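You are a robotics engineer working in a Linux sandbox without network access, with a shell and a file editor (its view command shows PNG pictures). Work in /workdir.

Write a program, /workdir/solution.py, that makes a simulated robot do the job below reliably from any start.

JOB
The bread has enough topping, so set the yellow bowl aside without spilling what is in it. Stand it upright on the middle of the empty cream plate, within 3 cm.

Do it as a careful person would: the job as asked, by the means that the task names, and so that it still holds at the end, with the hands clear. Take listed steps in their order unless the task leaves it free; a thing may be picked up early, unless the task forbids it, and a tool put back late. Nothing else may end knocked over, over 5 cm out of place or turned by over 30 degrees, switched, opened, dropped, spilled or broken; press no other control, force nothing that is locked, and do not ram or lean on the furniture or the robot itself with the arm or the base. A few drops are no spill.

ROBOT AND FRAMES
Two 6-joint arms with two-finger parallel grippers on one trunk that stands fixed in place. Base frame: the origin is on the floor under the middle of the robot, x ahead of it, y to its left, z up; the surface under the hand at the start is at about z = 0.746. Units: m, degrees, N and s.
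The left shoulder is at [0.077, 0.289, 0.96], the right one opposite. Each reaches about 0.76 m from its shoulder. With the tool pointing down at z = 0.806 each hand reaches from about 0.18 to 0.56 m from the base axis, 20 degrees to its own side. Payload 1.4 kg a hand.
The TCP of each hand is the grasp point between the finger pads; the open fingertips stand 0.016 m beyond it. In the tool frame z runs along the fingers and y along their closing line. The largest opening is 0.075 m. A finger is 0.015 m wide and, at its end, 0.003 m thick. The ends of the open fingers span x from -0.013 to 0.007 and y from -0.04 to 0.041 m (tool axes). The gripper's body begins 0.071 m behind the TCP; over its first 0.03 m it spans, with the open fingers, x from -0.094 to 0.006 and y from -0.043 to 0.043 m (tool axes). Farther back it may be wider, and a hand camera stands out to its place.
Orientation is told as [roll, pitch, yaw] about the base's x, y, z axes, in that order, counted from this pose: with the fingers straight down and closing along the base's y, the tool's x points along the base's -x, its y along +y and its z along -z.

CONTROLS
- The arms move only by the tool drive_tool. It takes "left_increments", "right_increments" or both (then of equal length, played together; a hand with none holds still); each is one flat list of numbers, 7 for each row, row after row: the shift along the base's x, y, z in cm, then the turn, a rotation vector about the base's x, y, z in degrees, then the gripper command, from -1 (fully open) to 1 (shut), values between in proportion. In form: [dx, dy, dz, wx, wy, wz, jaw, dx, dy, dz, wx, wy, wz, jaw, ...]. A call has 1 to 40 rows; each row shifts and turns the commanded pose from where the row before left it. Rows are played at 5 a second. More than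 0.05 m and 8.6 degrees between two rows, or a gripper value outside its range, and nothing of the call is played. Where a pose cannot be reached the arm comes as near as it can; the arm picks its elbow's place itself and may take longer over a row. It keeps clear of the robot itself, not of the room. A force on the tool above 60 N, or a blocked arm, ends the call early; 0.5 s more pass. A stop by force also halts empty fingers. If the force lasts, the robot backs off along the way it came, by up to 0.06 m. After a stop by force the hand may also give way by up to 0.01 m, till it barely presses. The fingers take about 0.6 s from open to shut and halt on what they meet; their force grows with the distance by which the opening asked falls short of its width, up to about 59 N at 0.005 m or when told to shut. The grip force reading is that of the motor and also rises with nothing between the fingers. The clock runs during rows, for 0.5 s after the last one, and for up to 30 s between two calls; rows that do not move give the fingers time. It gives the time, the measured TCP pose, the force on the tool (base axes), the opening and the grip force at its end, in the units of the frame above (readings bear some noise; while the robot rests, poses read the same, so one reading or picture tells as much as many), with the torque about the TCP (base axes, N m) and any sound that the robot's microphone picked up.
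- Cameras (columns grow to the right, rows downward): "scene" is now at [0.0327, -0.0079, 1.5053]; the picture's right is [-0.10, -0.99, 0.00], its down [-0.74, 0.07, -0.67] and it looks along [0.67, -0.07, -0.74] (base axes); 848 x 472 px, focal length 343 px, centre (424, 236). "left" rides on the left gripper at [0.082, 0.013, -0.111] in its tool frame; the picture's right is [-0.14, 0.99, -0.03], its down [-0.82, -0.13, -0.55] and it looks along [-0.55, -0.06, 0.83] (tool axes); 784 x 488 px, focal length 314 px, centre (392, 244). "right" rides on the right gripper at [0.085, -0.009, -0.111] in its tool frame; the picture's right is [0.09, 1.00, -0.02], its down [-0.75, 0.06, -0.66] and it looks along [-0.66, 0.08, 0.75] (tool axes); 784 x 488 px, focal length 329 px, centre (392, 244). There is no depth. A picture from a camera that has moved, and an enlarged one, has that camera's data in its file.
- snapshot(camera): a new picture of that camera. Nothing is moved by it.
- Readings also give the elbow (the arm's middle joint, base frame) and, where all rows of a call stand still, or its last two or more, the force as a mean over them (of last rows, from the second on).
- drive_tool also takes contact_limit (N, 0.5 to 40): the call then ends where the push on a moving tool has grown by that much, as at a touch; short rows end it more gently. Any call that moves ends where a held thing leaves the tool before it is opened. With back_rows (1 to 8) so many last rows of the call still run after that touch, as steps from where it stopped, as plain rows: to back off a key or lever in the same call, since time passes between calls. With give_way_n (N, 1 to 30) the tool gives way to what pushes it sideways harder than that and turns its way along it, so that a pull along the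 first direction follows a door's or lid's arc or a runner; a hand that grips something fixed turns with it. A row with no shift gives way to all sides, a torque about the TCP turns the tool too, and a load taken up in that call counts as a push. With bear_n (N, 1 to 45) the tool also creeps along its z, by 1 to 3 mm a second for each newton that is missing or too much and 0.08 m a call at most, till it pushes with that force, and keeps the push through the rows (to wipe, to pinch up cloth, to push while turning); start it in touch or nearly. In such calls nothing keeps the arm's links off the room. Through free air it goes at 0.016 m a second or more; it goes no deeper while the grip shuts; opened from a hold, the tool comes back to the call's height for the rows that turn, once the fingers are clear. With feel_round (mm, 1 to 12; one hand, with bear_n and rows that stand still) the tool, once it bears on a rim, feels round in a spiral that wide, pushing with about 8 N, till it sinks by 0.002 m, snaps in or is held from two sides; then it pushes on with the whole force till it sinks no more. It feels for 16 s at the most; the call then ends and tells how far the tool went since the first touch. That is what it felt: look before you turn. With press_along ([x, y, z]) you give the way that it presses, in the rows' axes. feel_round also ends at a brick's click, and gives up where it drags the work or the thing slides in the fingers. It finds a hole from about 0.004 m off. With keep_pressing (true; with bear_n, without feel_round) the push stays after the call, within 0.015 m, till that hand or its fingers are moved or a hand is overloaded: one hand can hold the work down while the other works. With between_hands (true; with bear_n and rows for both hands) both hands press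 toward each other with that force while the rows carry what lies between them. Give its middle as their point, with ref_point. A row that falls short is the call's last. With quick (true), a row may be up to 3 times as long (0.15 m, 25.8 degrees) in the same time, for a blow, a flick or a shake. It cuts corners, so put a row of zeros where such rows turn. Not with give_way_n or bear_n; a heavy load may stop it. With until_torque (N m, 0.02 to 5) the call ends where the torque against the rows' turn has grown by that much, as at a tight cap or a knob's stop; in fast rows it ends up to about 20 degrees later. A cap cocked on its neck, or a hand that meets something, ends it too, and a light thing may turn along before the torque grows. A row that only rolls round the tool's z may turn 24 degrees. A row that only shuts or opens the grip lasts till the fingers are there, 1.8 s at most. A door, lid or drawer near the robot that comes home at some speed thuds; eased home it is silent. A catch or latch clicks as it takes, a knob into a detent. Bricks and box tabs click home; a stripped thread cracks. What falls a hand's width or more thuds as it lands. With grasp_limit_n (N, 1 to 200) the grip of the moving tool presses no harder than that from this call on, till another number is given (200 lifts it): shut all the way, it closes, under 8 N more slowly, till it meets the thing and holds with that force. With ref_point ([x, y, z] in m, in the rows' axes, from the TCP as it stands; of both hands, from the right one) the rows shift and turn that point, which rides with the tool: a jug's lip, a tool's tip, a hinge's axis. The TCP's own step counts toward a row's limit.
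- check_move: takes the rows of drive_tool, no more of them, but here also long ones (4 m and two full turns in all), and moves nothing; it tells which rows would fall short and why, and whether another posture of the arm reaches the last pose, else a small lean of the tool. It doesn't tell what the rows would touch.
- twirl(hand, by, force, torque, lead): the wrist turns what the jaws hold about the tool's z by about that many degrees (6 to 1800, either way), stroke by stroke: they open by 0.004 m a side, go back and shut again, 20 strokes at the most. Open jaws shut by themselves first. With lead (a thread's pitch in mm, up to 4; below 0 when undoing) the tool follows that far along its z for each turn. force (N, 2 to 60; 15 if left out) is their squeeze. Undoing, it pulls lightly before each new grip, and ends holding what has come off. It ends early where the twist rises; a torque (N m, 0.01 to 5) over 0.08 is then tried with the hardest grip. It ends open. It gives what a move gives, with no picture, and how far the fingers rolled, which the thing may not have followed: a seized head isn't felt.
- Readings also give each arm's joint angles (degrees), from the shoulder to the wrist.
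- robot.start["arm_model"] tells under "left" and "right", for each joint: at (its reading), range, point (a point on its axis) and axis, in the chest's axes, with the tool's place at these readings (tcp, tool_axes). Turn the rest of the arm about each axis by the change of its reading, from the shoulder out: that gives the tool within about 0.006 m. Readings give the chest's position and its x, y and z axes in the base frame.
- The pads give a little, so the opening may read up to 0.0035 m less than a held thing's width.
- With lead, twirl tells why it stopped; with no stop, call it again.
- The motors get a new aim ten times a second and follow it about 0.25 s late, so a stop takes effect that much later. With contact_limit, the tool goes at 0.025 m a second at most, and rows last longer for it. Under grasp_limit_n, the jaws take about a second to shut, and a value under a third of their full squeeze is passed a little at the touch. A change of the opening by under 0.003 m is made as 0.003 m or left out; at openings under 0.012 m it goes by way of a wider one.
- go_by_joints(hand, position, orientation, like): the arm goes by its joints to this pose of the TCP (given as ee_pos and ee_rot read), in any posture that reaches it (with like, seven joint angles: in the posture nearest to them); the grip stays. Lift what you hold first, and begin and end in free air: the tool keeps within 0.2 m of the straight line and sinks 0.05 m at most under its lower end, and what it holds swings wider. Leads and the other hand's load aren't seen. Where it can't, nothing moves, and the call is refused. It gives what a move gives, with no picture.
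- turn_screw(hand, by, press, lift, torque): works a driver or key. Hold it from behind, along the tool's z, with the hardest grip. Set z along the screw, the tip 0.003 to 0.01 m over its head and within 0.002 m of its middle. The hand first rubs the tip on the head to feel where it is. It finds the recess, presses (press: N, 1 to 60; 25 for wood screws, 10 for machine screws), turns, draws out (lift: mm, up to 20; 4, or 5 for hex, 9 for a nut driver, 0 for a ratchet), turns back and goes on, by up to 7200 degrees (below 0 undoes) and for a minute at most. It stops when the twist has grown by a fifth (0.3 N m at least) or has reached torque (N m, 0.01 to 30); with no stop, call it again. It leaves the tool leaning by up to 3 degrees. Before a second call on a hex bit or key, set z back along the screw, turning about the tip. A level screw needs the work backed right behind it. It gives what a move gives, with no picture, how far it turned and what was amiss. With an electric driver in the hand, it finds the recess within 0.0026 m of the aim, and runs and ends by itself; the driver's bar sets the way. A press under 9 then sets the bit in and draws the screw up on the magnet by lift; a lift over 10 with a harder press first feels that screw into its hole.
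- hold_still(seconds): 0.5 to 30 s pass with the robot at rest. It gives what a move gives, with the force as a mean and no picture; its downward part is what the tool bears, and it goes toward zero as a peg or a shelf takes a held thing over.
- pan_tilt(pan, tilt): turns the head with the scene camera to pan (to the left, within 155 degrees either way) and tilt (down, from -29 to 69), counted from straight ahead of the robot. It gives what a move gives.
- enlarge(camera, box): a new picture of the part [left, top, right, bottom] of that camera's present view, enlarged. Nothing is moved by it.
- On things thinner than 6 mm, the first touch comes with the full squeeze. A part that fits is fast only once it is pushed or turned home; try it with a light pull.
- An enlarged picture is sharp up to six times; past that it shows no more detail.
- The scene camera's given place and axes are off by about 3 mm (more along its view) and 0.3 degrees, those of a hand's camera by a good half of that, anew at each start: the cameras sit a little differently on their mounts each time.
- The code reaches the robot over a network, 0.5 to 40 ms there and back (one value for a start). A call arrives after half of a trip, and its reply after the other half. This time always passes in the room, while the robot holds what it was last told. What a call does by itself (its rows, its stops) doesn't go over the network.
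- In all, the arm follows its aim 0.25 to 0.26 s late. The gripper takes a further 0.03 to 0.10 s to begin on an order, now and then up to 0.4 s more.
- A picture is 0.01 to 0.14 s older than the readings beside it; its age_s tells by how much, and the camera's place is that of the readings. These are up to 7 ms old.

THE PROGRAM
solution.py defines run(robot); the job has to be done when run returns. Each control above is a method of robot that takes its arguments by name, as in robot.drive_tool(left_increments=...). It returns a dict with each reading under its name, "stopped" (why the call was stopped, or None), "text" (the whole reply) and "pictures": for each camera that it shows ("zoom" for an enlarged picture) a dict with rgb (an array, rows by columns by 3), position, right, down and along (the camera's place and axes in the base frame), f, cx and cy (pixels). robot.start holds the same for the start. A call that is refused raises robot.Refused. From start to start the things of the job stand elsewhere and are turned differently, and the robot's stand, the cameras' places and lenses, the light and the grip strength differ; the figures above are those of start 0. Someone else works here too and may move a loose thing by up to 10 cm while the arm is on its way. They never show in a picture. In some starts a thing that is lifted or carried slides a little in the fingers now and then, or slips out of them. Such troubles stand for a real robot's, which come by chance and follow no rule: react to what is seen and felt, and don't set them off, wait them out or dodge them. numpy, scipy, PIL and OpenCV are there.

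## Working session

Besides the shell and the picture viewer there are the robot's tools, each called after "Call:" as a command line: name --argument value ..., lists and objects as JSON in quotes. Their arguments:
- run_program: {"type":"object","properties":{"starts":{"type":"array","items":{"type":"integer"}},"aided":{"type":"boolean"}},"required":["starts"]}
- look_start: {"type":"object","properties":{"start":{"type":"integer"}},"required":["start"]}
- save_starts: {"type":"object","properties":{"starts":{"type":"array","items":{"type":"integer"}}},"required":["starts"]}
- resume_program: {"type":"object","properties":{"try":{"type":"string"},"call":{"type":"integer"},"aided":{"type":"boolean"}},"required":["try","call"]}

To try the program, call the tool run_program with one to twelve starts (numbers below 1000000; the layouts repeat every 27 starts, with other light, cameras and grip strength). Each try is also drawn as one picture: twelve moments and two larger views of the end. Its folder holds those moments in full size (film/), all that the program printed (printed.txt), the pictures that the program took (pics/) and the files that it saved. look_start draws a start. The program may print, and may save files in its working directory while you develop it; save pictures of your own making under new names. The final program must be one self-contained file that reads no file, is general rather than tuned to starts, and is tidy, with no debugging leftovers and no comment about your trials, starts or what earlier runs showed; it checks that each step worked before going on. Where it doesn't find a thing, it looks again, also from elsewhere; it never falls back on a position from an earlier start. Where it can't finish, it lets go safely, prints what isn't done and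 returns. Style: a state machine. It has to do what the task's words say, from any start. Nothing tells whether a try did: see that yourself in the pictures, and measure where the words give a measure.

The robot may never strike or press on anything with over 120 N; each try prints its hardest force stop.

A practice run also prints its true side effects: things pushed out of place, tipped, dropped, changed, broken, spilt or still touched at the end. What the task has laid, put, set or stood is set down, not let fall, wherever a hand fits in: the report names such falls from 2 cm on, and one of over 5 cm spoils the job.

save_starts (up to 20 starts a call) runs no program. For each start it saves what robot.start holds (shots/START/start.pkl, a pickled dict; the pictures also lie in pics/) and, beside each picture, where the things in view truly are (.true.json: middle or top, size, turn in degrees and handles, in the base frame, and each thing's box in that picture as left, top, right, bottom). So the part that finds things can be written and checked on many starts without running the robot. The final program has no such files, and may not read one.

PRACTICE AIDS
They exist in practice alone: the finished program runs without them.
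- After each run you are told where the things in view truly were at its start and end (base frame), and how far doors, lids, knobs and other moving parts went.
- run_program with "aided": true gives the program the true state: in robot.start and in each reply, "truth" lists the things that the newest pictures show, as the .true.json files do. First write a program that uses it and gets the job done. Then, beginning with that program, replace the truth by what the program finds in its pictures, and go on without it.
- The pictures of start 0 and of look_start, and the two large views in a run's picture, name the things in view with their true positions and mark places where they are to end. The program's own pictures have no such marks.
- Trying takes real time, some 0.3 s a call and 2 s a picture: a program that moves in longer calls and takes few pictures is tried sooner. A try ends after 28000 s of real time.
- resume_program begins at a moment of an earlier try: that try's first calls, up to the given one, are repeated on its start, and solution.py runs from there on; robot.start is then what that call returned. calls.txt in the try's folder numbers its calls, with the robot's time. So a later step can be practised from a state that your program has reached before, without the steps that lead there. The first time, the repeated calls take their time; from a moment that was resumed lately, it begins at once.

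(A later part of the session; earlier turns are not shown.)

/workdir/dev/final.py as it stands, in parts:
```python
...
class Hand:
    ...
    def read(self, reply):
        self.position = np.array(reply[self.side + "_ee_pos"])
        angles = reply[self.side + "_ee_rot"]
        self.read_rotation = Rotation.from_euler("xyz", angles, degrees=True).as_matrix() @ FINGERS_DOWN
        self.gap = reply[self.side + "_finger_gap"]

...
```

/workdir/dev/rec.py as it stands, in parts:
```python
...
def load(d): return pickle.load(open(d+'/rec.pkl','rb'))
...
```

```bash
cd /workdir && cat dev/p3_job.py
```

```text
# ---------------------------------------------------------------- the job

PINCH_DEPTH = 0.015   # of the TCP under the rim: deep, yet clear of the chips on the bowl's floor
STRADDLE = 0.031      # opening with which the fingers pass the wall
WALL_GAPS = (0.002, 0.010)  # openings read while the wall alone is between the pads
CARRY_HEIGHT = 0.036  # of the bowl's underside over the table: just clear of the plate's rim
CLEAR_HEIGHT = 0.125  # of the TCP over the table, where the fingers pass above the bowl
SAG = 0.006           # by which a loaded hand stays under its command
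LEG = 0.14            # longest stretch carried without a look at the bowl
CENTRED, ALLOWED = 0.021, 0.030
MAX_PICKS, MAX_STEPS = 9, 200


@dataclass
class Grip:
    """A way to pinch the wall on the half of the bowl that faces the arm."""
    side: int      # 1: to the right of the point nearest the arm, -1: to the left of it
    around: float  # how far round the rim from that point
    swing: float   # lean of the hand back along the wall, which adds reach

    def pose(self, hand, bowl):
        tilt = turn(swing_onto(UP, bowl.axis))
        frame = tilt @ turn((hand.linkage.bearing(bowl.rim) + 180 + self.side * self.around) * UP)
        astride = -np.array([[0, self.side, 0], [self.side, 0, 0], [0, 0, 1.0]])
        rotation = frame @ turn([0, WALL_SLOPE, 0]) @ astride @ turn([0, -self.swing, 0])
        return bowl.rim + frame @ [WALL_RADIUS, 0, -PINCH_DEPTH], rotation

    def stretched(self):
        """The same hold, with the bowl turned so that the arm reaches farthest."""
        return replace(self, around=self.swing)


def foot_of(bowl):
    """The middle of the bowl's foot, at the height of its lowest point."""
    return bowl.rim - BOWL_HEIGHT * bowl.axis - BOWL_FOOT * np.sin(np.radians(bowl.tilt)) * UP


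def standing_on(place):
    return Dish(place + BOWL_HEIGHT * UP, UP)


def lean_needed(hand, grip, bowl):
    position, rotation = grip.pose(hand, bowl)
    reach = hand.lean_to_reach(position, rotation, position, (0.0, 0.05))
    return reach[2] if reach else np.inf


class Job:
    """A state machine: each state is a method that returns the next one, or None at the end."""

    def __init__(self, robot):
        self.robot = robot
        self.hands = [Hand(robot, side) for side in ("left", "right")]
        self.hand = self.hands[0]
        self.head = None
        self.table = NOMINAL_TABLE
        self.bowl = self.heap = self.plate = self.clearance = self.grip = None
        self.held = None      # the bowl in tool axes, while it is in the fingers
        self.origin = None    # where its foot stood
        self.place = None     # where its foot is to stand
        self.to_plate = False
        self.route = []
        self.picks = 0
        self.trouble = "it took too many steps"

    def run(self):
        state = self.survey
        for _ in range(MAX_STEPS):
            try:
                state = state()
            except (Interrupted, self.robot.Refused) as reason:
                print(f"A move ended early: {reason}")
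                state = self.recover
            if state is None:
                return
        self.give_up()

    def over_table(self, point, height):
        return flat(point) + (self.table + height) * UP

    def park_hands(self):
        for self.hand in sorted(self.hands, key=lambda hand: hand is not self.hand):
            self.hand.park()

    # -- looking

    def lookouts(self):
        """Pictures of the table: by the head in several directions, then by each hand."""
        for head in ((0, 54), (0, 46), (18, 58), (-18, 58)):
            if self.head != head:
                self.robot.pan_tilt(pan=head[0], tilt=head[1])
                self.head = head
            yield View(self.robot.snapshot(camera="scene")["pictures"]["scene"], "scene")
        for hand in self.hands:
            self.park_hands()
            self.hand = hand
            hand.glide(LOOKOUT[hand.side], FINGERS_DOWN, FAST)
            yield hand.look()

    def close_up(self, view, point):
        half = min(0.13 * view.scale(point) / view.size[1], 0.5) * view.size
        middle = np.clip(view.project(point), half, view.size - half)
        box = [int(value) for value in (*(middle - half), *(middle + half))]
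        return View(self.robot.enlarge(camera=view.camera, box=box)["pictures"]["zoom"])

    def seek_bowl(self, view):
        rough = find_bowl(view, Dish(self.over_table(SHARED, BOWL_HEIGHT), UP), 0.6, 0.003, 3.0)
        close = rough and self.close_up(view, rough.rim)
        bowl = rough and find_bowl(close, rough, 0.08, 0.05)
        if bowl:
            self.bowl, self.heap = bowl, find_heap(close, bowl)
        return bowl

    def seek_plate(self, view):
        view.hide(BOWL_OUTLINE.pixels(view, self.bowl), 1)
        rims = plate_rims(view, Dish(self.over_table(SHARED, PLATE_HEIGHT), UP), 0.55, 0.003, 1.0)
        guesses = [(rim, 0.04) for rim in rims if rim.seen > 0.5 * rim.showing and bare_share(view, rim) > 0.85]
        under_bowl = (Dish(self.over_table(self.bowl.rim, PLATE_HEIGHT), UP), 0.14)
        for guess, within in guesses + [under_bowl]:
            close = self.close_up(view, guess.rim)
            close.hide(BOWL_OUTLINE.pixels(close, self.bowl), 4)
            for plate in plate_rims(close, guess, within, 0.01, 1.0):
                if plate.seen > 0.7 * plate.showing:
                    self.plate = plate
                    return plate
        return None

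    def look_at_held(self):
        """Measure how the bowl sits in the fingers. Returns the picture, or None if it is lost."""
        hand = self.hand
        if hand.gap < WALL_GAPS[0]:
            return None
        expected = Dish(hand.position + hand.rotation @ self.held.rim, hand.rotation @ self.held.axis)
        view = hand.look()
        self.bowl = find_bowl(view, expected, 0.08) or expected
        self.note_hold()
        view.hide(BOWL_OUTLINE.pixels(view, self.bowl), 5)
        return view

    def note_hold(self):
        hand = self.hand
        self.held = Dish((self.bowl.rim - hand.position) @ hand.rotation, self.bowl.axis @ hand.rotation)

    # -- planning

    def room_at(self, point):
        return min(self.clearance.at(point), apart(point, self.plate.rim) - PLATE_RADIUS)

    def best_grip(self, bowl, heap, place):
        """The least awkward way to take a bowl to a place: its cost, the hand and the grip."""
        best = (np.inf, self.hand, None)
        for hand, side, swing in product(self.hands, (1, -1), (15, 22, 28)):
            least = 0.7 * lean_needed(hand, Grip(side, 0, swing).stretched(), standing_on(place))
            least += ((swing - 15) / 8) ** 2 + 3 * apart(bowl.rim, hand.linkage.base)
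            for around in range(0, 91, 15):
                grip = Grip(side, around, swing)
                position = grip.pose(hand, bowl)[0]
                cost = least + 0.01 * abs(around - swing) + 8 * (self.room_at(position) < 0.025)
                if heap.any():
                    angle = np.linalg.norm(swing_onto(unit(flat(position - bowl.rim)), unit(heap)))
                    cost += (max(110 - angle, 0) / 20) ** 2
                if cost < best[0]:
                    cost += 2 * lean_needed(hand, grip, bowl)
                if cost < best[0]:
                    best = (cost, hand, grip)
        return best

    def handover_place(self):
        """A free place on the table that both hands reach."""
        def merit(place):
            stretch = max(apart(place, hand.linkage.base) for hand in self.hands)
            return 10 * min(self.room_at(place), 0.11) - 3 * max(stretch, 0.54) - 0.5 * apart(place, self.bowl.rim)

        return max(level_grid(self.over_table(SHARED, 0.0), 0.09, 0.015).reshape(-1, 3), key=merit)

    def head_for(self, place, to_plate):
        """Lay the route from where the bowl is: straight up, then across."""
        self.place, self.to_plate = place, to_plate
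        start = foot_of(self.bowl)
        self.route = [start] + self.clearance.route(start, place)
        return self.carry

    def carrying_pose(self, foot):
        """The tool's pose that holds the bowl as level as reach allows, its foot at a point."""
        rotation = self.grip.pose(self.hand, standing_on(foot))[1]
        rotation = turn(capped(swing_onto(rotation @ self.held.axis, UP), 25)) @ rotation
        position = foot - foot_of(Dish(rotation @ self.held.rim, rotation @ self.held.axis))
        reach = self.hand.lean_to_reach(position, rotation, foot)
        return reach and (reach[0] + BOWL_FOOT * np.sin(np.radians(reach[2])) * UP, reach[1])

    # -- states

    def survey(self):
        """Clear the view, find both dishes and judge whether the job is done."""
        self.park_hands()
        missing = "the yellow bowl"
        for view in self.lookouts():
            if self.seek_bowl(view):
                missing = "the cream plate"
                if self.seek_plate(view):
                    break
        else:
            return self.fail(missing + " was not found")
        self.park_hands()
        offset = apart(foot_of(self.bowl), self.plate.rim)
        print(f"The bowl stands {100 * offset:.1f} cm from the plate's middle.")
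        if self.bowl.tilt < 5:
            self.bowl.axis = UP
            if apart(self.bowl.rim, self.plate.rim) < (CENTRED if self.picks < MAX_PICKS - 3 else ALLOWED):
                print("Done: the bowl stands upright on the middle of the plate.")
                return None
        if self.picks == 0:
            self.table = (self.bowl.rim[2] - BOWL_HEIGHT + self.plate.rim[2] - PLATE_HEIGHT) / 2
        self.clearance = Clearance(view, self.over_table(SHARED, 0.0), (self.bowl, self.plate))
        return self.plan

    def plan(self):
        """Choose the hand, its grip and where it takes the bowl."""
        self.picks += 1
        if self.picks > MAX_PICKS:
            return self.fail("repeated attempts did not bring it there")
        goal, half_way = self.over_table(self.plate.rim, PLATE_FLOOR), self.handover_place()
        direct = self.best_grip(self.bowl, self.heap, goal)
        first = self.best_grip(self.bowl, self.heap, half_way)
        second = self.best_grip(standing_on(half_way), np.zeros(3), goal)
        self.to_plate = direct[0] <= first[0] + second[0] + 2
        self.place, (cost, self.hand, self.grip) = (goal, direct) if self.to_plate else (half_way, first)
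        return self.approach if np.isfinite(cost) else self.fail("it or the plate is out of reach")

    def approach(self):
        """Bring the fingers down astride the wall in stages, looking at the bowl after each."""
        hand = self.hand
        hand.opening = STRADDLE
        for back, speed, tolerance in ((0.085, FAST, 0.02), (0.048, SLOW, 0.004), (0.0, SLOW, 0.004)):
            position, rotation = self.grip.pose(hand, self.bowl)
            reach = hand.lean_to_reach(position, rotation, position, (0.0, 0.05))
            if not reach:
                return self.withdraw
            goal = position - back * reach[1][:, 2]
            hand.glide(goal, reach[1], speed)
            hand.trim(goal, tolerance)
            seen = find_bowl(hand.look(), self.bowl, 0.008 + 1.4 * tolerance)
            if not seen:
                print("The bowl is not where it was.")
                return self.withdraw
            # The bowl's axis is known, so any lean that the hand sees in it is the hand's own.
            correction = turn(capped(swing_onto(seen.axis, self.bowl.axis), 8 if back else 1))
            hand.skew = hand.read_rotation.T @ correction @ hand.rotation
            self.bowl.rim = hand.position + correction @ (seen.rim - hand.position)
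        hand.trim(self.grip.pose(hand, self.bowl)[0], 0.003)
        if apart(self.bowl.rim, self.plate.rim) > PLATE_RADIUS + BOWL_RADIUS:
            self.table = self.bowl.rim[2] - BOWL_HEIGHT
        return self.pinch

    def pinch(self):
        """Shut gently on the wall and check that it alone is between the pads."""
        for opening, rows in ((0.021, 1), (0.013, 1), (0.0, 4)):
            self.hand.set_opening(opening, rows)
        self.note_hold()
        if not self.look_at_held() or self.hand.gap > WALL_GAPS[1]:
            print("The fingers did not get a clean hold of the wall.")
            return self.release
        self.origin = foot_of(self.bowl)
        return self.head_for(self.place, self.to_plate)

    def carry(self):
        """Lift the bowl or take it one stretch farther, then check how it sits."""
        hand, here = self.hand, foot_of(self.bowl)
        way = flat(self.route[0] - here)
        legs = np.ceil(np.linalg.norm(way) / LEG + 1e-6)
        across = np.linalg.norm(way) > 0.04
        if across:
            self.grip = self.grip.stretched()
        pose = self.carrying_pose(self.over_table(here + way / legs, CARRY_HEIGHT))
        if not pose:
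            return self.redirect
        hand.glide(pose[0] + SAG * UP, pose[1], CARRYING if across else SLOW)
        hand.trim(flat(hand.position) + pose[0][2] * UP, 0.007)
        if not self.look_at_held():
            return self.recover
        if legs == 1:
            self.route.pop(0)
        if self.route:
            return self.carry
        return self.align if self.to_plate else self.lower

    def align(self):
        """Check with two cameras that the plate lies under the bowl; follow it if it was moved."""
        from_hand = self.look_at_held()
        if not from_hand:
            return self.recover
        from_head = self.close_up(next(self.lookouts()), self.place)
        from_head.hide(BOWL_OUTLINE.pixels(from_head, self.bowl), 10)
        rims = (plate_rims(from_head, self.plate, 0.12, 0.004, 1.0)
                + plate_rims(from_hand, self.plate, 0.12, 0.01, 1.5))
        if rims:
            place = self.over_table(max(rims, key=lambda plate: plate.seen).rim, PLATE_FLOOR)
            if apart(place, self.place) < 0.015:
                self.place = (self.place + place) / 2
                return self.lower
            print("The plate has been moved.")
            if lean_needed(self.hand, self.grip.stretched(), standing_on(place)) < 5:
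                return self.head_for(place, True)
        return self.redirect

    def redirect(self):
        """Take the bowl back to where it stood, to look at the table afresh."""
        if apart(self.place, self.origin) < 0.001:
            return self.lower
        return self.head_for(self.origin, False)

    def lower(self):
        """Bring the bowl to just above its place and centre it there."""
        hand = self.hand
        on_plate = apart(self.place, self.plate.rim) < PLATE_RADIUS
        pose = self.carrying_pose(self.over_table(self.place, on_plate * PLATE_FLOOR + 0.012))
        if pose:
            hand.glide(*pose)
            if not self.look_at_held():
                return self.recover
            hand.glide(hand.aim + capped(flat(self.place - foot_of(self.bowl)), 0.01) - 0.003 * UP, rest=0)
        return self.touch_down

    def touch_down(self):
        """Go down in small steps until the hand no longer follows: the bowl then rests."""
        hand = self.hand
        foot = foot_of(Dish(hand.rotation @ self.held.rim, hand.rotation @ self.held.axis))
        heights = [hand.position[2]]
        while hand.aim[2] + foot[2] > self.table - 0.03:
            hand.glide(hand.aim - 0.003 * UP, rest=0)
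            heights.append(hand.position[2])
            lag = heights[-1] - hand.aim[2]
            if lag > 0.018 or (lag > 0.010 and len(heights) > 2 and heights[-3] - heights[-1] < 0.002):
                break
        hand.glide(flat(hand.aim) + (hand.position[2] - 0.003) * UP, rest=0)
        return self.release

    def release(self):
        """Open slowly, so that the bowl settles between the fingers."""
        hand = self.hand
        self.bowl, self.held = Dish(hand.position + hand.rotation @ self.held.rim, UP), None
        for opening in (0.013, 0.023):
            hand.set_opening(opening, 2)
        return self.withdraw

    def withdraw(self):
        """Back off along the fingers, with the wall kept midway between them."""
        hand = self.hand
        rise = self.table + CLEAR_HEIGHT - hand.position[2]
        if rise > 0.035:
            start, out = hand.position, -hand.rotation[:, 2]
            bowl = find_bowl(hand.look(), self.bowl, 0.05)
            if bowl:
                spoke = flat(start - bowl.rim)
                start = start + capped(WALL_RADIUS * unit(spoke) - spoke, 0.008)
            hand.glide(start + 0.008 * out + SAG * UP, rest=0)
            hand.glide(start + 0.035 * out + SAG * UP, rest=0)
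        if rise > 0:
            hand.glide(self.over_table(hand.aim, CLEAR_HEIGHT), speed=CARRYING, rest=0)
        return self.survey

    def recover(self):
        """After a stop or a slip, go on from what the fingers and the camera tell."""
        self.hand.set_opening(self.hand.opening)
        if self.held and self.look_at_held():
            return self.head_for(self.place, self.to_plate)
        if self.held:
            print("The bowl has slipped out of the fingers.")
            self.held = None
        return self.withdraw

    def fail(self, trouble):
        self.trouble = trouble
        return self.give_up

    def give_up(self):
        """Set down what is held, clear the hand and tell what is left undone."""
        letting_go = [self.touch_down, self.release] if self.held else []
        for step in letting_go + [self.withdraw, self.hand.park]:
            with suppress(Interrupted, self.robot.Refused):
                step()
        print(f"Not done: the bowl is not confirmed on the middle of the plate; {self.trouble}.")


def run(robot):
    Job(robot).run()
```

```bash
cd /workdir && cat dev/p4_dev.py; cat dev/build.sh; cat dev/brief.py; cat dev/ed.py; cat dev/hook_tilt.py; ls runs | tail -30
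```

```text
# ==== development wrapper
import pickle as _pk, functools as _ft
np.set_printoptions(precision=4,suppress=True,linewidth=220)
_LOG=open('log.txt','w');_REC=[];_T={}
def _log(*a): print(*a,file=_LOG,flush=True)
def _mm(v): return (np.asarray(v)*1000).round().astype(int).tolist()
def _d(d): return 'None' if d is None else f'{_mm(d.rim)} t{d.tilt:.1f} s{d.seen:.2f}'+(f'/{d.showing:.2f}' if hasattr(d,'showing') else '')
class _Spy:
    def __init__(s,r): s._r=r;s.start=r.start;s.Refused=r.Refused;s.n=0;s.chips=np.zeros((0,4));s.job=None
    def __getattr__(s,name):
        f=getattr(s._r,name)
        def g(**kw):
            s.n+=1;r=f(**kw)
            if name=='drive_tool':
                h=[x for x in s.job.hands if x.side+'_increments' in kw][0];k=h.side
                p=np.array(r[k+'_ee_pos'])
                extra=[l for l in r['text'].split('\n') if not l.startswith(('left','right','chest','head','time'))]
                _log(f'  #{s.n} {r["time"]} {k[0]} n{len(kw[k+"_increments"])//7} p',_mm(p),'lag',_mm(p-h.aim-np.reshape(kw[k+'_increments'],(-1,7))[:,:3].sum(0)/100),'F',np.round(r[k+'_contact_force']).astype(int).tolist(),'gap',r[k+'_finger_gap'],r[k+'_grip_force'],'q',np.round(r[k+'_joint angles']).astype(int).tolist()[3:],r['stopped'] or '',*extra)
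            elif name in('snapshot','enlarge'):
                _T.clear();_T.update({t['name']:t for t in r.get('truth',[]) if t['name']=='yellow bowl' or (t['name']=='plate' and s.job.plate is not None and apart(t['centre'],s.job.plate.rim)<0.12)})
                _log(f'  #{s.n}',name,kw['camera'],*[f"| {n[-5:]} {_mm(t['centre'])} t{t['tilt']} y{t['yaw']}" for n,t in _T.items()])
                if 'yellow bowl' in _T and kw['camera']!='scene':
                    b=_T['yellow bowl'];Rz=turn(b['yaw']*UP)
                    C=np.array([[*((np.array(t['centre'])-b['centre'])@Rz*1000),t['yaw']-b['yaw']] for t in r['truth'] if 'chip' in t['name'] and apart(t['centre'],b['centre'])<0.058]).reshape(-1,4)
                    _REC.append(dict(fn='chips',n=s.n,state=s.state,C=C,out=[t['centre'] for t in r['truth'] if 'chip' in t['name'] and apart(t['centre'],b['centre'])>=0.058]))
                    if len(C) and len(s.chips):
                        D=C[:,None]-s.chips[None];same=((np.linalg.norm(D[...,:3],axis=2)<3.5)&(np.abs((D[...,3]+180)%360-180)<12)).any(1)
                        _log(f'      chips same {same.sum()}/{len(C)}')
                    s.chips=np.vstack([C,s.chips])[:60]
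                s.pic=list(r['pictures'].values())[0];s.cam=kw['camera']
            else: _log(f'  #{s.n}',name,kw)
            return r
        return g
def run(robot):
    spy=_Spy(robot);job=spy.job=Job(spy);G=globals()
    init=View.__init__
    def vinit(v,picture,*a): init(v,picture,*a);v.pic=picture;v.n=spy.n;v.cam=spy.cam;v.truth=dict(_T)
    View.__init__=vinit
    def wrapf(name,show):
        f=G[name]
        def g(view,*a,**k):
            import copy
            args=[(x.rim.copy(),x.axis.copy()) if isinstance(x,Dish) else x for x in a]
            r=f(view,*a,**k);_log('     ',name,show(r))
            _REC.append(dict(fn=name,n=view.n,cam=view.cam,state=spy.state,pic={k:(cv2.imencode('.png',v)[1] if k=='rgb' else v) for k,v in view.pic.items()},origin=view.origin,axes=view.axes,free=cv2.imencode('.png',view.free)[1],args=args,truth=view.truth,tcp=job.hand.position,R=job.hand.rotation,gap=job.hand.gap))
            return r
        G[name]=g
    wrapf('find_bowl',_d);wrapf('plate_rims',lambda r:' ; '.join(_d(x) for x in r[:3]))
    for name in 'survey plan approach pinch lift carry align redirect lower touch_down release withdraw recover give_up'.split():
        if hasattr(job,name):
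            def mk(f,name):
                def g():
                    spy.state=name;_log(name.upper())
                    r=f()
                    if name=='plan': _log('   PLAN',job.hand.side,job.grip,'place',_mm(job.place),job.to_plate,'table',round(job.table,4),'heap',_mm(job.heap))
                    if name=='approach': _log('   SKEW',Rotation.from_matrix(job.hand.skew).as_rotvec(degrees=True).round(1),'table',round(job.table,4))
                    if job.held is not None: _log('   HELD',_mm(job.held.rim),job.held.axis.round(2),'depth',round(1000*job.held.rim@job.held.axis,1))
                    return r
                return g
            setattr(job,name,mk(getattr(job,name),name))
    if '_hook' in G: G['_hook'](job,spy)
    try: job.run()
    finally: _pk.dump(_REC,open('rec.pkl','wb'))
#!/bin/bash
cd /workdir; cat dev/p1_vision.py dev/p2_arm.py dev/p3_job.py > dev/final.py
if [ "$1" = dev ]; then cat dev/final.py dev/p4_dev.py $2 > solution.py; else cp dev/final.py solution.py; fi
python3 -m py_compile solution.py
import sys,re,glob
# one line per pick: grip, skew, gap, per-look (true tilt/chips same), align result, touch-down
for pat in sys.argv[1:]:
  for d in sorted(glob.glob('/workdir/runs/'+pat)):
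    print(d.split('/')[-1]);out='';st=''
    for l in open(d+'/log.txt'):
        if re.match('[A-Z_]+$',l):
            st=l.strip()
            if st=='PLAN' and out: print('  ',out);out=''
            if st in('PINCH','ALIGN','LOWER','RECOVER','REDIRECT','WITHDRAW','GIVE_UP'): out+=' '+st[:3]
            if st=='RELEASE': out+=f' td{n}:{last}'
            n=0
        elif 'PLAN' in l:
            m=re.search(r'PLAN (.)\w+ Grip\(side=(\S+), around=(\S+), swing=(\S+)\).*(True|False)',l);out+=f'{m[1]}({m[2]},{m[3]},{m[4]}){m[5][0]}'
        elif 'SKEW' in l: out+=' sk'+re.sub(' +',',',re.search(r'\[ *(.*?) *\]',l)[1])
        elif 'snapshot' in l and 'scene' not in l and st!='APPROACH':
            m=re.search(r'bowl \[\S+ \S+ (\d+)\] t(\d+)',l)
            if m: out+=f' z{m[1]}t{m[2]}'
        elif 'chips same' in l and st!='APPROACH':
            a,b=map(int,l.split()[-1].split('/'))
            if a<0.6*b: out+=f'!{a}/{b}'
        elif 'HELD' in l and st in('PINCH','LOWER'): out+=' d'+l.split()[-1]
        elif ' lag ' in l:
            n+=1
            if st=='TOUCH_DOWN': last=prev
            prev=re.search(r'lag (\[.*?\])',l)[1].replace(' ','')
            if st!='TOUCH_DOWN': last=''
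    print('  ',out)
def sub(p,*pairs):
    p='/workdir/dev/'+p;s=open(p).read()
    for a,b in pairs:
        assert s.count(a)==1,(p,a,s.count(a))
        s=s.replace(a,b)
    open(p,'w').write(s)

def _hook(job,spy):
    al=job.lower;done=[]
    def lower():
        h=job.hand
        if not done:
            done.append(1)
            p,R=h.aim.copy(),h.aim_rotation@h.skew
            out=unit(flat(job.bowl.rim-h.position));ax=np.cross(out,UP)
            h.glide(p+0.06*UP,R)
            h.glide(p+0.07*UP,turn(25*ax)@R)
            for a in (35,42,48): h.glide(p+0.07*UP,turn(a*ax)@R,rest=3)
            h.look()
            h.glide(p+0.06*UP,R);h.glide(p,R);job.look_at_held()
        return al()
    job.lower=lower
022_start30
022_start84
023_start111
023_start138
023_start30
023_start84
024_start0
024_start1
024_start2
024_start5
025_start1
025_start2
025_start3
025_start6
025_start7
025_start8
026_start10
026_start11
026_start12
026_start13
026_start27
026_start28
026_start30
026_start32
026_start33
026_start34
026_start35
026_start9
027_start13
027_start7
```

View /workdir/start0/pics/000_scene.png

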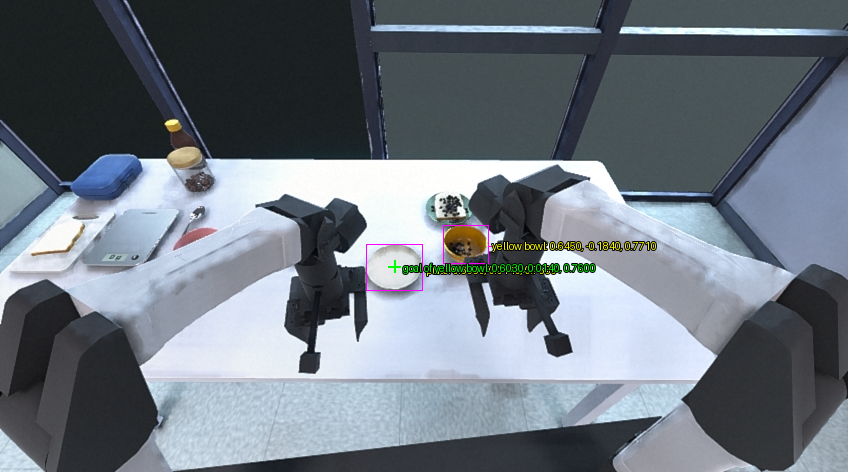

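```bash
cd /workdir && python3 dev/brief.py '026*' '027*'; cat runs/026_start10/log.txt | cut -c1-220 | head -150; ls runs/026_start10 runs/026_start10/pics
```

```text
026_start10
   l(-1,60,28)T sk-1.,-3.3,1.3 PIN z773t2!1/5 d16.1 z795t3 z802t1!0/9 z818t3 z814t2 ALI z814t2 LOW z799t1!8/14 d5.1 td8:[2,1,10] WIT z782t0
026_start11
   l(1,30,28)T sk-2.2,-2.8,0.5 PIN z784t2 d20.2 z812t2 z817t2 z819t2 ALI z819t2 LOW z815t6 d8.7 td11:[7,-2,11] WIT z794t0
026_start12
   r(1,15,15)F sk-0.6,-0.4,0.1 PIN z785t0 d5.1 z818t8 z815t2 z819t1 LOW z797t1 d14.0 td7:[4,0,10] WIT z785t0
   l(1,15,15)T sk-0.1,1.,0.2 PIN z786t3 d14.5 z814t2 z818t1!0/14 z816t2 ALI z816t2 LOW z810t1 d11.2 td9:[6,-3,12] WIT z795t0
026_start13
   l(1,15,15)T sk-3.2,3.,1.5 PIN z770t2!5/14 d16.7 z792t3 z799t1 z800t1 z808t2 ALI z808t2 LOW z790t1 d16.6 td8:[4,-1,12] WIT z779t0
026_start27
   r(1,15,22)T sk-0.2,1.1,0.3 PIN z771t1!8/14 d18.8 z797t2 z803t3 z808t1 ALI z808t1 LOW z793t1 d17.7 td6:[2,-1,10] WIT z781t0
026_start28
   l(1,15,15)T sk4.6,0.6,-1.1 PIN z777t1!4/14 d13.9 z807t5 z809t2 z810t1 z817t0 ALI z817t0 LOW z806t6 d4.9 td11:[6,-1,12] WIT z787t0
026_start30
   r(1,75,15)F sk0.9,1.6,0.1 PIN z777t1!6/12 d15.7 z810t2 z810t1 LOW z793t1 d14.6 td8:[6,3,10] WIT z777t0
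   l(1,75,22)T sk-0.2,3.5,0.8 PIN z779t4!3/10 d14.2 z804t4 z804t4 z806t1!0/11 z813t1 ALI z813t1 LOW z799t6 d6.3 td9:[7,2,13] WIT z787t0
026_start32
   r(1,15,15)F sk2.6,0.5,-0.6 PIN z778t1!4/14 d14.5 z806t2 z809t2 LOW z788t4 d12.3 td7:[8,3,11] WIT z777t0
   l(1,60,15)T sk0.,-1.1,-0.2 PIN z778t1!6/14 d6.5 z811t7 z807t3 z809t2 z810t2 ALI z810t2 LOW z801t2 d19.0 td8:[9,-2,11] WIT z788t0
026_start33
   r(1,30,22)T sk-0.2,1.,0.3 PIN z773t1 d16.0 z802t2 z810t1 z810t1 z805t0 ALI z805t0 LOW z795t0!4/14 d17.6 td6:[1,0,10] WIT z782t0
026_start34
   r(1,90,15)F sk2.8,0.8,-0.6 PIN z774t1!4/12 d17.1 z796t5 z804t2 z803t2 LOW z783t2 d17.9 td7:[9,4,13] WIT z773t0
   l(1,90,22)T sk0.8,-0.4,-0.4 PIN z775t3 d19.2 z798t1 z806t2 z818t2 ALI z818t2 LOW z803t1 d17.6 td10:[3,-3,11] WIT z784t0
026_start35
   l(1,15,22)T sk2.5,2.7,-0.4 PIN z777t1 d17.9 z807t2 z803t3 z806t1 ALI z806t1 LOW z799t1 d14.7 td8:[3,-3,10] WIT z789t4
026_start9
   r(1,15,15)F sk-3.,-1.3,0.5 PIN z777t0!6/14 d14.2 z804t5 z808t1 z808t2 LOW z790t1 d13.6 td8:[5,4,11] WIT z776t0
   l(1,75,15)T sk0.1,0.1,0. PIN z776t0 d18.5 z804t4 z810t2 z814t2 ALI z814t2 LOW z803t1 d18.3 td9:[8,-3,12] WIT z787t0
027_start13
   l(1,15,15)T sk-3.5,2.8,1.5 PIN z770t2!3/14 d15.1 z798t2 z798t1!0/14 z797t4 z807t0 ALI z807t0 z931t47!0/14 z813t3!0/14 LOW z795t1 d6.1 td8:[5,-1,12] WIT z779t0
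027_start7
   r(1,90,15)F sk1.4,0.8,-0.2 PIN z773t0 d18.6 z801t3 z807t2 z805t3 z915t45!0/4 z815t2!0/2 LOW z784t2 d19.0 td7:[8,4,11] WIT z773t0!0/2
   l(-1,45,15)T sk0.5,-1.9,0.3 PIN z773t1!0/13 d15.0 z804t2 z806t2 z815t2 ALI z815t2 LOW z797t1 d15.1 td8:[2,-2,11] WIT z784t0
SURVEY
  #1 7.4 l n34 p [247, 458, 980] lag [-3, -2, 0] F [0, -1, 0] gap 0.075 0.0 q [103, 76, 90, -34] 
  #2 8.9 r n5 p [249, -480, 976] lag [-1, 0, -4] F [-1, 3, -2] gap 0.075 0.0 q [100, 76, 90, -38] 
  #3 pan_tilt {'pan': 0, 'tilt': 54}
  #4 snapshot scene |  bowl [540, -81, 772] t0 y-166.0 | plate [677, 199, 756] t0 y-104.0
      find_bowl [543, -74, 793] t5.3 s0.79/1.00
  #5 enlarge scene |  bowl [540, -81, 772] t0 y-166.0 | plate [677, 199, 756] t0 y-104.0
      find_bowl [547, -76, 788] t0.9 s0.90/1.00
      plate_rims [678, 202, 763] t2.4 s0.87/1.00
  #6 enlarge scene |  bowl [540, -81, 772] t0 y-166.0 | plate [677, 199, 756] t0 y-104.0
      plate_rims [683, 204, 759] t0.5 s1.00/1.00 ; [683, 204, 759] t0.5 s0.99/1.00
PLAN
   PLAN left Grip(side=-1, around=60, swing=28) place [683, 204, 749] True table 0.739 heap [-22, 6, 0]
APPROACH
  #7 19.8 l n35 p [516, 0, 850] lag [-1, 1, 4] F [-5, 4, 0] gap 0.0311 0.0 q [71, 32, 92, 26] 
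  #8 snapshot left |  bowl [540, -81, 772] t0 y-166.0 | plate [677, 199, 756] t0 y-104.0
      find_bowl [541, -77, 791] t3.6 s0.73/0.79
  #9 21.6 l n5 p [531, -12, 824] lag [0, -1, 5] F [-8, 2, 0] gap 0.0311 0.1 q [58, 38, 90, 27] 
  #10 22.6 l n2 p [532, -12, 823] lag [1, -2, 8] F [-3, 1, 0] gap 0.0311 0.1 q [58, 38, 90, 27] 
  #11 23.5 l n2 p [532, -11, 822] lag [2, -2, 9] F [-1, 0, 2] gap 0.0311 0.0 q [58, 37, 90, 27] 
  #12 snapshot left |  bowl [540, -81, 772] t0 y-166.0 | plate [677, 199, 756] t0 y-104.0
      chips same 10/10
      find_bowl [546, -75, 794] t0.2 s0.77/0.96
  #13 25.7 l n7 p [553, -21, 783] lag [0, 0, 5] F [-7, 4, 1] gap 0.0311 0.2 q [46, 39, 90, 27] 
  #14 26.6 l n2 p [552, -21, 779] lag [-1, 0, 4] F [-7, 3, 0] gap 0.0311 0.1 q [46, 39, 90, 27] 
  #15 snapshot left |  bowl [540, -81, 772] t0 y-166.0 | plate [677, 199, 756] t0 y-104.0
      chips same 7/7
      find_bowl [550, -76, 791] t3.4 s0.51/0.94
  #16 27.9 l n2 p [557, -22, 777] lag [-1, -1, 5] F [-7, 4, 1] gap 0.0311 0.0 q [44, 39, 90, 27] 
   SKEW [-1.  -3.3  1.3] table 0.7398
PINCH
  #17 28.8 l n1 p [557, -22, 777] lag [0, -1, 6] F [-8, 4, 1] gap 0.0209 0.1 q [44, 39, 90, 27] 
  #18 29.7 l n1 p [557, -22, 777] lag [0, -1, 6] F [-4, 2, 2] gap 0.0131 0.1 q [44, 39, 90, 27] 
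  #19 31.9 l n4 p [559, -25, 779] lag [2, -3, 8] F [-6, 4, 1] gap 0.0048 28.0 q [44, 38, 90, 27] 
  #20 snapshot left |  bowl [553, -86, 773] t2 y-154.0 | plate [677, 199, 756] t0 y-104.0
      chips same 1/5
      find_bowl [559, -80, 794] t2.4 s0.59/0.67
   HELD [-8, -57, 0] [-0.45 -0.23 -0.86] depth 16.1
CARRY
  #21 34.2 l n7 p [554, -21, 800] lag [-6, 3, -15] F [3, -1, -1] gap 0.0048 28.8 q [38, 47, 88, 28] 
  #22 35.1 l n2 p [553, -20, 803] lag [-7, 4, -20] F [1, -1, -3] gap 0.0048 28.6 q [36, 48, 88, 28] 
  #23 snapshot left |  bowl [547, -80, 795] t3 y-154.0 | plate [785, -66, 756] t0 y-94.0
      chips same 5/5
      find_bowl [556, -76, 815] t3.7 s0.53/0.68
   HELD [-8, -56, 4] [-0.48 -0.19 -0.86] depth 11.4
CARRY
  #24 38.9 l n11 p [553, 57, 808] lag [-5, -1, -13] F [4, -3, -2] gap 0.0048 25.5 q [64, 39, 107, 61] 
  #25 snapshot left |  bowl [584, 8, 802] t1 y-113.0 | plate [677, 199, 756] t0 y-104.0
      chips same 0/9
      find_bowl [593, 18, 817] t0.9 s0.49/0.69
   HELD [-11, -56, 6] [-0.46 -0.15 -0.88] depth 8.0
CARRY
  #26 41.1 l n7 p [588, 143, 824] lag [-4, 1, 0] F [-7, 2, -1] gap 0.0046 27.1 q [58, 46, 107, 61] 
  #27 snapshot left |  bowl [628, 102, 818] t3 y-101.0 | plate [677, 199, 756] t0 y-104.0
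      chips same 8/11
      find_bowl [631, 108, 835] t5.3 s0.68/0.68
   HELD [-7, -56, 1] [-0.4  -0.21 -0.89] depth 14.1
CARRY
  #28 43.7 l n8 p [632, 231, 818] lag [-3, 0, 0] F [1, 0, 0] gap 0.0046 26.3 q [46, 49, 102, 61] 
  #29 snapshot left |  bowl [677, 197, 814] t2 y-91.0 | plate [677, 199, 756] t0 y-104.0
      chips same 11/11
      find_bowl [684, 208, 828] t3.0 s0.42/0.69
   HELD [-11, -56, 7] [-0.41 -0.15 -0.9 ] depth 7.0
ALIGN
  #30 snapshot left |  bowl [677, 197, 814] t2 y-91.0 | plate [677, 199, 756] t0 y-104.0
      chips same 11/11
      find_bowl [682, 206, 829] t0.9 s0.49/0.68
  #31 snapshot scene |  bowl [677, 197, 814] t2 y-91.0 | plate [677, 199, 756] t0 y-104.0
  #32 enlarge scene |  bowl [677, 197, 814] t2 y-91.0 | plate [677, 199, 756] t0 y-104.0
      plate_rims [682, 204, 761] t0.9 s0.69/0.72
      plate_rims 
   HELD [-8, -56, 4] [-0.41 -0.19 -0.89] depth 11.1
LOWER
  #33 46.1 l n4 p [630, 230, 804] lag [-3, 1, 3] F [-5, 0, 0] gap 0.0046 26.1 q [47, 48, 103, 61] 
  #34 snapshot left |  bowl [676, 200, 799] t1 y-91.0 | plate [677, 199, 756] t0 y-104.0
      chips same 8/14
      find_bowl [681, 208, 812] t3.4 s0.47/0.70
  #35 47.2 l n1 p [631, 229, 803] lag [-2, 1, 6] F [-2, 1, 2] gap 0.0046 26.6 q [48, 47, 103, 61] 
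   HELD [-10, -55, 7] [-0.43 -0.13 -0.9 ] depth 5.1
TOUCH_DOWN
  #36 47.9 l n1 p [631, 230, 799] lag [-1, 1, 4] F [-9, 2, 1] gap 0.0046 26.6 q [48, 47, 103, 61] 
  #37 48.6 l n1 p [630, 230, 795] lag [-2, 1, 3] F [-10, 2, 0] gap 0.0046 26.4 q [48, 46, 103, 61] 
  #38 49.3 l n1 p [631, 230, 793] lag [-2, 1, 4] F [-6, 0, 1] gap 0.0046 26.5 q [48, 46, 103, 61] 
  #39 50.0 l n1 p [631, 230, 791] lag [-1, 1, 5] F [1, 0, 1] gap 0.0046 26.6 q [48, 46, 103, 61] 
  #40 50.8 l n1 p [631, 230, 788] lag [-1, 1, 5] F [0, 0, 1] gap 0.0046 26.1 q [49, 45, 103, 61] 
  #41 51.5 l n1 p [632, 230, 787] lag [0, 1, 7] F [-10, 1, 1] gap 0.0046 26.5 q [49, 45, 103, 61] 
  #42 52.2 l n1 p [634, 229, 787] lag [2, 1, 10] F [-1, 0, 2] gap 0.0046 26.4 q [49, 44, 103, 61] 
  #43 52.9 l n1 p [634, 229, 787] lag [2, 1, 3] F [-3, 1, 0] gap 0.0046 26.4 q [49, 44, 103, 61] 
   HELD [-10, -55, 7] [-0.43 -0.13 -0.9 ] depth 5.1
RELEASE
  #44 54.0 l n2 p [634, 229, 787] lag [2, 1, 3] F [-3, 0, 0] gap 0.0126 0.1 q [49, 44, 103, 61] 
  #45 55.2 l n2 p [634, 229, 787] lag [2, 1, 3] F [-2, 0, 1] gap 0.0207 0.0 q [49, 44, 103, 61] 
  #46 56.3 l n2 p [634, 229, 787] lag [2, 1, 3] F [-2, 1, 1] gap 0.0306 0.1 q [49, 44, 103, 61] 
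WITHDRAW
  #47 snapshot left |  bowl [681, 198, 782] t0 y-91.0 | plate [677, 199, 756] t0 y-104.0
      chips same 14/14
      find_bowl [687, 206, 795] t1.2 s0.53/0.93
  #48 57.8 l n3 p [631, 228, 794] lag [-3, 2, -6] F [-4, 0, -1] gap 0.0306 0.2 q [46, 48, 103, 62] 
  #49 59.1 l n4 p [625, 221, 817] lag [1, 1, -7] F [8, -2, -2] gap 0.0306 0.0 q [49, 48, 103, 62] 
  #50 60.2 l n3 p [619, 222, 849] lag [-4, 2, -15] F [-1, 1, -2] gap 0.0306 0.0 q [43, 57, 103, 62] 
SURVEY
  #51 67.9 l n36 p [251, 458, 977] lag [1, -2, -3] F [3, 0, 0] gap 0.0306 0.1 q [100, 78, 91, -32] 
  #52 snapshot scene |  bowl [681, 198, 782] t0 y-91.0 | plate [677, 199, 756] t0 y-104.0
      find_bowl [700, 208, 785] t1.7 s0.90/1.00
  #53 enlarge scene |  bowl [681, 198, 782] t0 y-91.0 | plate [677, 199, 756] t0 y-104.0
      find_bowl [690, 204, 798] t0.5 s0.77/1.00
      plate_rims 
  #54 enlarge scene |  bowl [681, 198, 782] t0 y-91.0 | plate [677, 199, 756] t0 y-104.0
      plate_rims [682, 204, 761] t0.3 s0.69/0.72
runs/026_start10:
calls.txt
film
film.png
log.txt
pics
printed.txt
rec.pkl
solution.py

runs/026_start10/pics:
000_left.json
000_left.png
000_right.json
000_right.png
000_scene.json
000_scene.png
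005_scene.json
005_scene.png
006_zoom.json
006_zoom.png
007_zoom.json
007_zoom.png
010_left.json
010_left.png
014_left.json
014_left.png
018_left.json
018_left.png
024_left.json
024_left.png
027_left.json
027_left.png
030_left.json
030_left.png
032_left.json
032_left.png
034_left.json
034_left.png
035_left.json
035_left.png
037_scene.json
037_scene.png
038_zoom.json
038_zoom.png
040_left.json
040_left.png
055_left.json
055_left.png
062_scene.json
062_scene.png
063_zoom.json
063_zoom.png
064_zoom.json
064_zoom.png
```

```bash
cd /workdir && cat > dev/layouts.py <<'EOF'
import re,glob,pickle,numpy as np,sys
# first survey of each run: true bowl, plate, measured heap, true heap direction
for d in sorted(glob.glob('/workdir/runs/02[5-9]*')+glob.glob('/workdir/runs/03*'),key=lambda s:int(s.split('start')[1])%27):
    t=open(d+'/log.txt').read()
    m=re.search(r'bowl \[(\S+), (\S+), (\S+)\] t\S+ y(\S+)',t);p=re.search(r'plate_rims \[(\S+), (\S+), ',t)
    h=re.search(r'heap \[(\S+), (\S+), ',t)
    R=[r for r in pickle.load(open(d+'/rec.pkl','rb')) if r['fn']=='chips' and r['state']=='approach']
    C=max([r['C'] for r in R[:3]],key=len)
    c=C[:,:2].mean(0);a=(np.degrees(np.arctan2(c[1],c[0]))+float(m[4])+180)%360-180
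    print(d.split('/')[-1],'bowl',m[1],m[2],'yaw',m[4],'plate',p[1],p[2],'heap meas',round(np.degrees(np.arctan2(int(h[2]),int(h[1])))),round(np.hypot(int(h[1]),int(h[2]))),'true',round(a),len(C),'local',round(np.degrees(np.arctan2(c[1],c[0]))),re.findall(r'PLAN (.)\w+ Grip\(side=(\S+), around=(\S+), swing=(\S+)\)',t))
EOF
python3 dev/layouts.py; python3 - <<'EOF'
import pickle
s=pickle.load(open('/workdir/shots/0/start.pkl','rb'));print(s['arm_model']['left']['range'],s['arm_model']['right']['range'])
EOF
```

```text
[[-148.0, 173.0], [-88.0, 118.0], [0.0, 0.0], [2.0, 175.0], [-88.0, 88.0], [2.0, 178.0], [-118.0, 118.0]] [[-148.0, 173.0], [-88.0, 118.0], [0.0, 0.0], [2.0, 175.0], [-88.0, 88.0], [2.0, 178.0], [-118.0, 118.0]]Traceback (most recent call last):
  File "/workdir/dev/layouts.py", line 8, in <module>
    C=max([r['C'] for r in R[:3]],key=len)
ValueError: max() iterable argument is empty
```

```bash
cd /workdir && sed -i 's/    C=max(\[r\[.C.\] for r in R\[:3\]\],key=len)/    C=max([r["C"] for r in R[:3]],key=len,default=np.zeros((1,4)))/' dev/layouts.py && python3 dev/layouts.py; python3 - <<'EOF'
import json,glob,numpy as np
for n in range(14):
    for f in glob.glob(f'/workdir/shots/{n}/pics/*.true.json'):
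        T=json.load(open(f));T=T if isinstance(T,list) else T.get('things',T)
        b=[t for t in T if t['name']=='yellow bowl']
        if not b: continue
        b=b[0];C=np.array([np.array(t['centre'])-b['centre'] for t in T if 'chip bowl' in t['name']]).reshape(-1,3)
        if len(C)>5: c=C.mean(0);a=np.degrees(np.arctan2(c[1],c[0]));print(n,f[-20:],len(C),round(a),round((a-b['yaw'])%360))
EOF
```

```text
026_start27 bowl 645 -184 yaw 133.0 plate 600 18 heap meas 92 25 true 133 1 local 0 [('r', '1', '15', '22')]
025_start1 bowl 433 -141 yaw -28.0 plate 546 195 heap meas -76 21 true -28 1 local 0 [('l', '1', '15', '15')]
026_start28 bowl 433 -141 yaw -28.0 plate 550 195 heap meas -77 23 true -28 1 local 0 [('l', '1', '15', '15')]
025_start2 bowl 523 -219 yaw -74.0 plate 562 192 heap meas -132 27 true -74 1 local 0 [('r', '-1', '75', '15'), ('l', '1', '15', '15')]
026_start30 bowl 564 -134 yaw -151.0 plate 628 208 heap meas 169 21 true -151 1 local 0 [('r', '1', '75', '15'), ('l', '1', '75', '22')]
025_start3 bowl 564 -134 yaw -151.0 plate 623 207 heap meas 175 21 true -151 1 local 0 [('r', '1', '75', '15'), ('l', '-1', '75', '22')]
026_start32 bowl 516 -128 yaw 135.0 plate 534 227 heap meas 99 25 true 135 1 local 0 [('r', '1', '15', '15'), ('l', '1', '60', '15')]
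025_start6 bowl 535 -277 yaw 151.0 plate 597 20 heap meas 110 27 true 151 1 local 0 [('r', '1', '45', '22')]
026_start33 bowl 535 -277 yaw 151.0 plate 595 20 heap meas 108 25 true 151 1 local 0 [('r', '1', '30', '22')]
026_start34 bowl 524 -278 yaw -135.0 plate 640 92 heap meas 171 20 true -135 1 local 0 [('r', '1', '90', '15'), ('l', '1', '90', '22')]
027_start7 bowl 524 -278 yaw -135.0 plate 636 93 heap meas 173 24 true -177 14 local -42 [('r', '1', '90', '15'), ('l', '-1', '45', '15')]
025_start7 bowl 524 -278 yaw -135.0 plate 637 93 heap meas 180 24 true -135 1 local 0 [('r', '1', '90', '15'), ('l', '1', '90', '22')]
025_start8 bowl 557 -59 yaw 45.0 plate 562 166 heap meas 0 19 true 45 1 local 0 [('l', '1', '15', '15')]
026_start35 bowl 557 -59 yaw 45.0 plate 569 154 heap meas -13 23 true 45 1 local 0 [('l', '1', '15', '22')]
026_start9 bowl 576 -148 yaw 138.0 plate 509 203 heap meas 98 27 true 138 1 local 0 [('r', '1', '15', '15'), ('l', '1', '75', '15')]
026_start10 bowl 540 -81 yaw -166.0 plate 678 202 heap meas 165 23 true -166 1 local 0 [('l', '-1', '60', '28')]
026_start11 bowl 515 -135 yaw 15.0 plate 539 137 heap meas -23 13 true 15 1 local 0 [('l', '1', '30', '28')]
026_start12 bowl 507 -279 yaw 9.0 plate 541 161 heap meas -41 20 true 9 1 local 0 [('r', '1', '15', '15'), ('l', '1', '15', '15')]
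026_start13 bowl 437 -121 yaw -6.0 plate 588 190 heap meas -51 21 true -6 1 local 0 [('l', '1', '15', '15')]
027_start13 bowl 437 -121 yaw -6.0 plate 587 190 heap meas -57 20 true -81 14 local -75 [('l', '1', '15', '15')]
```

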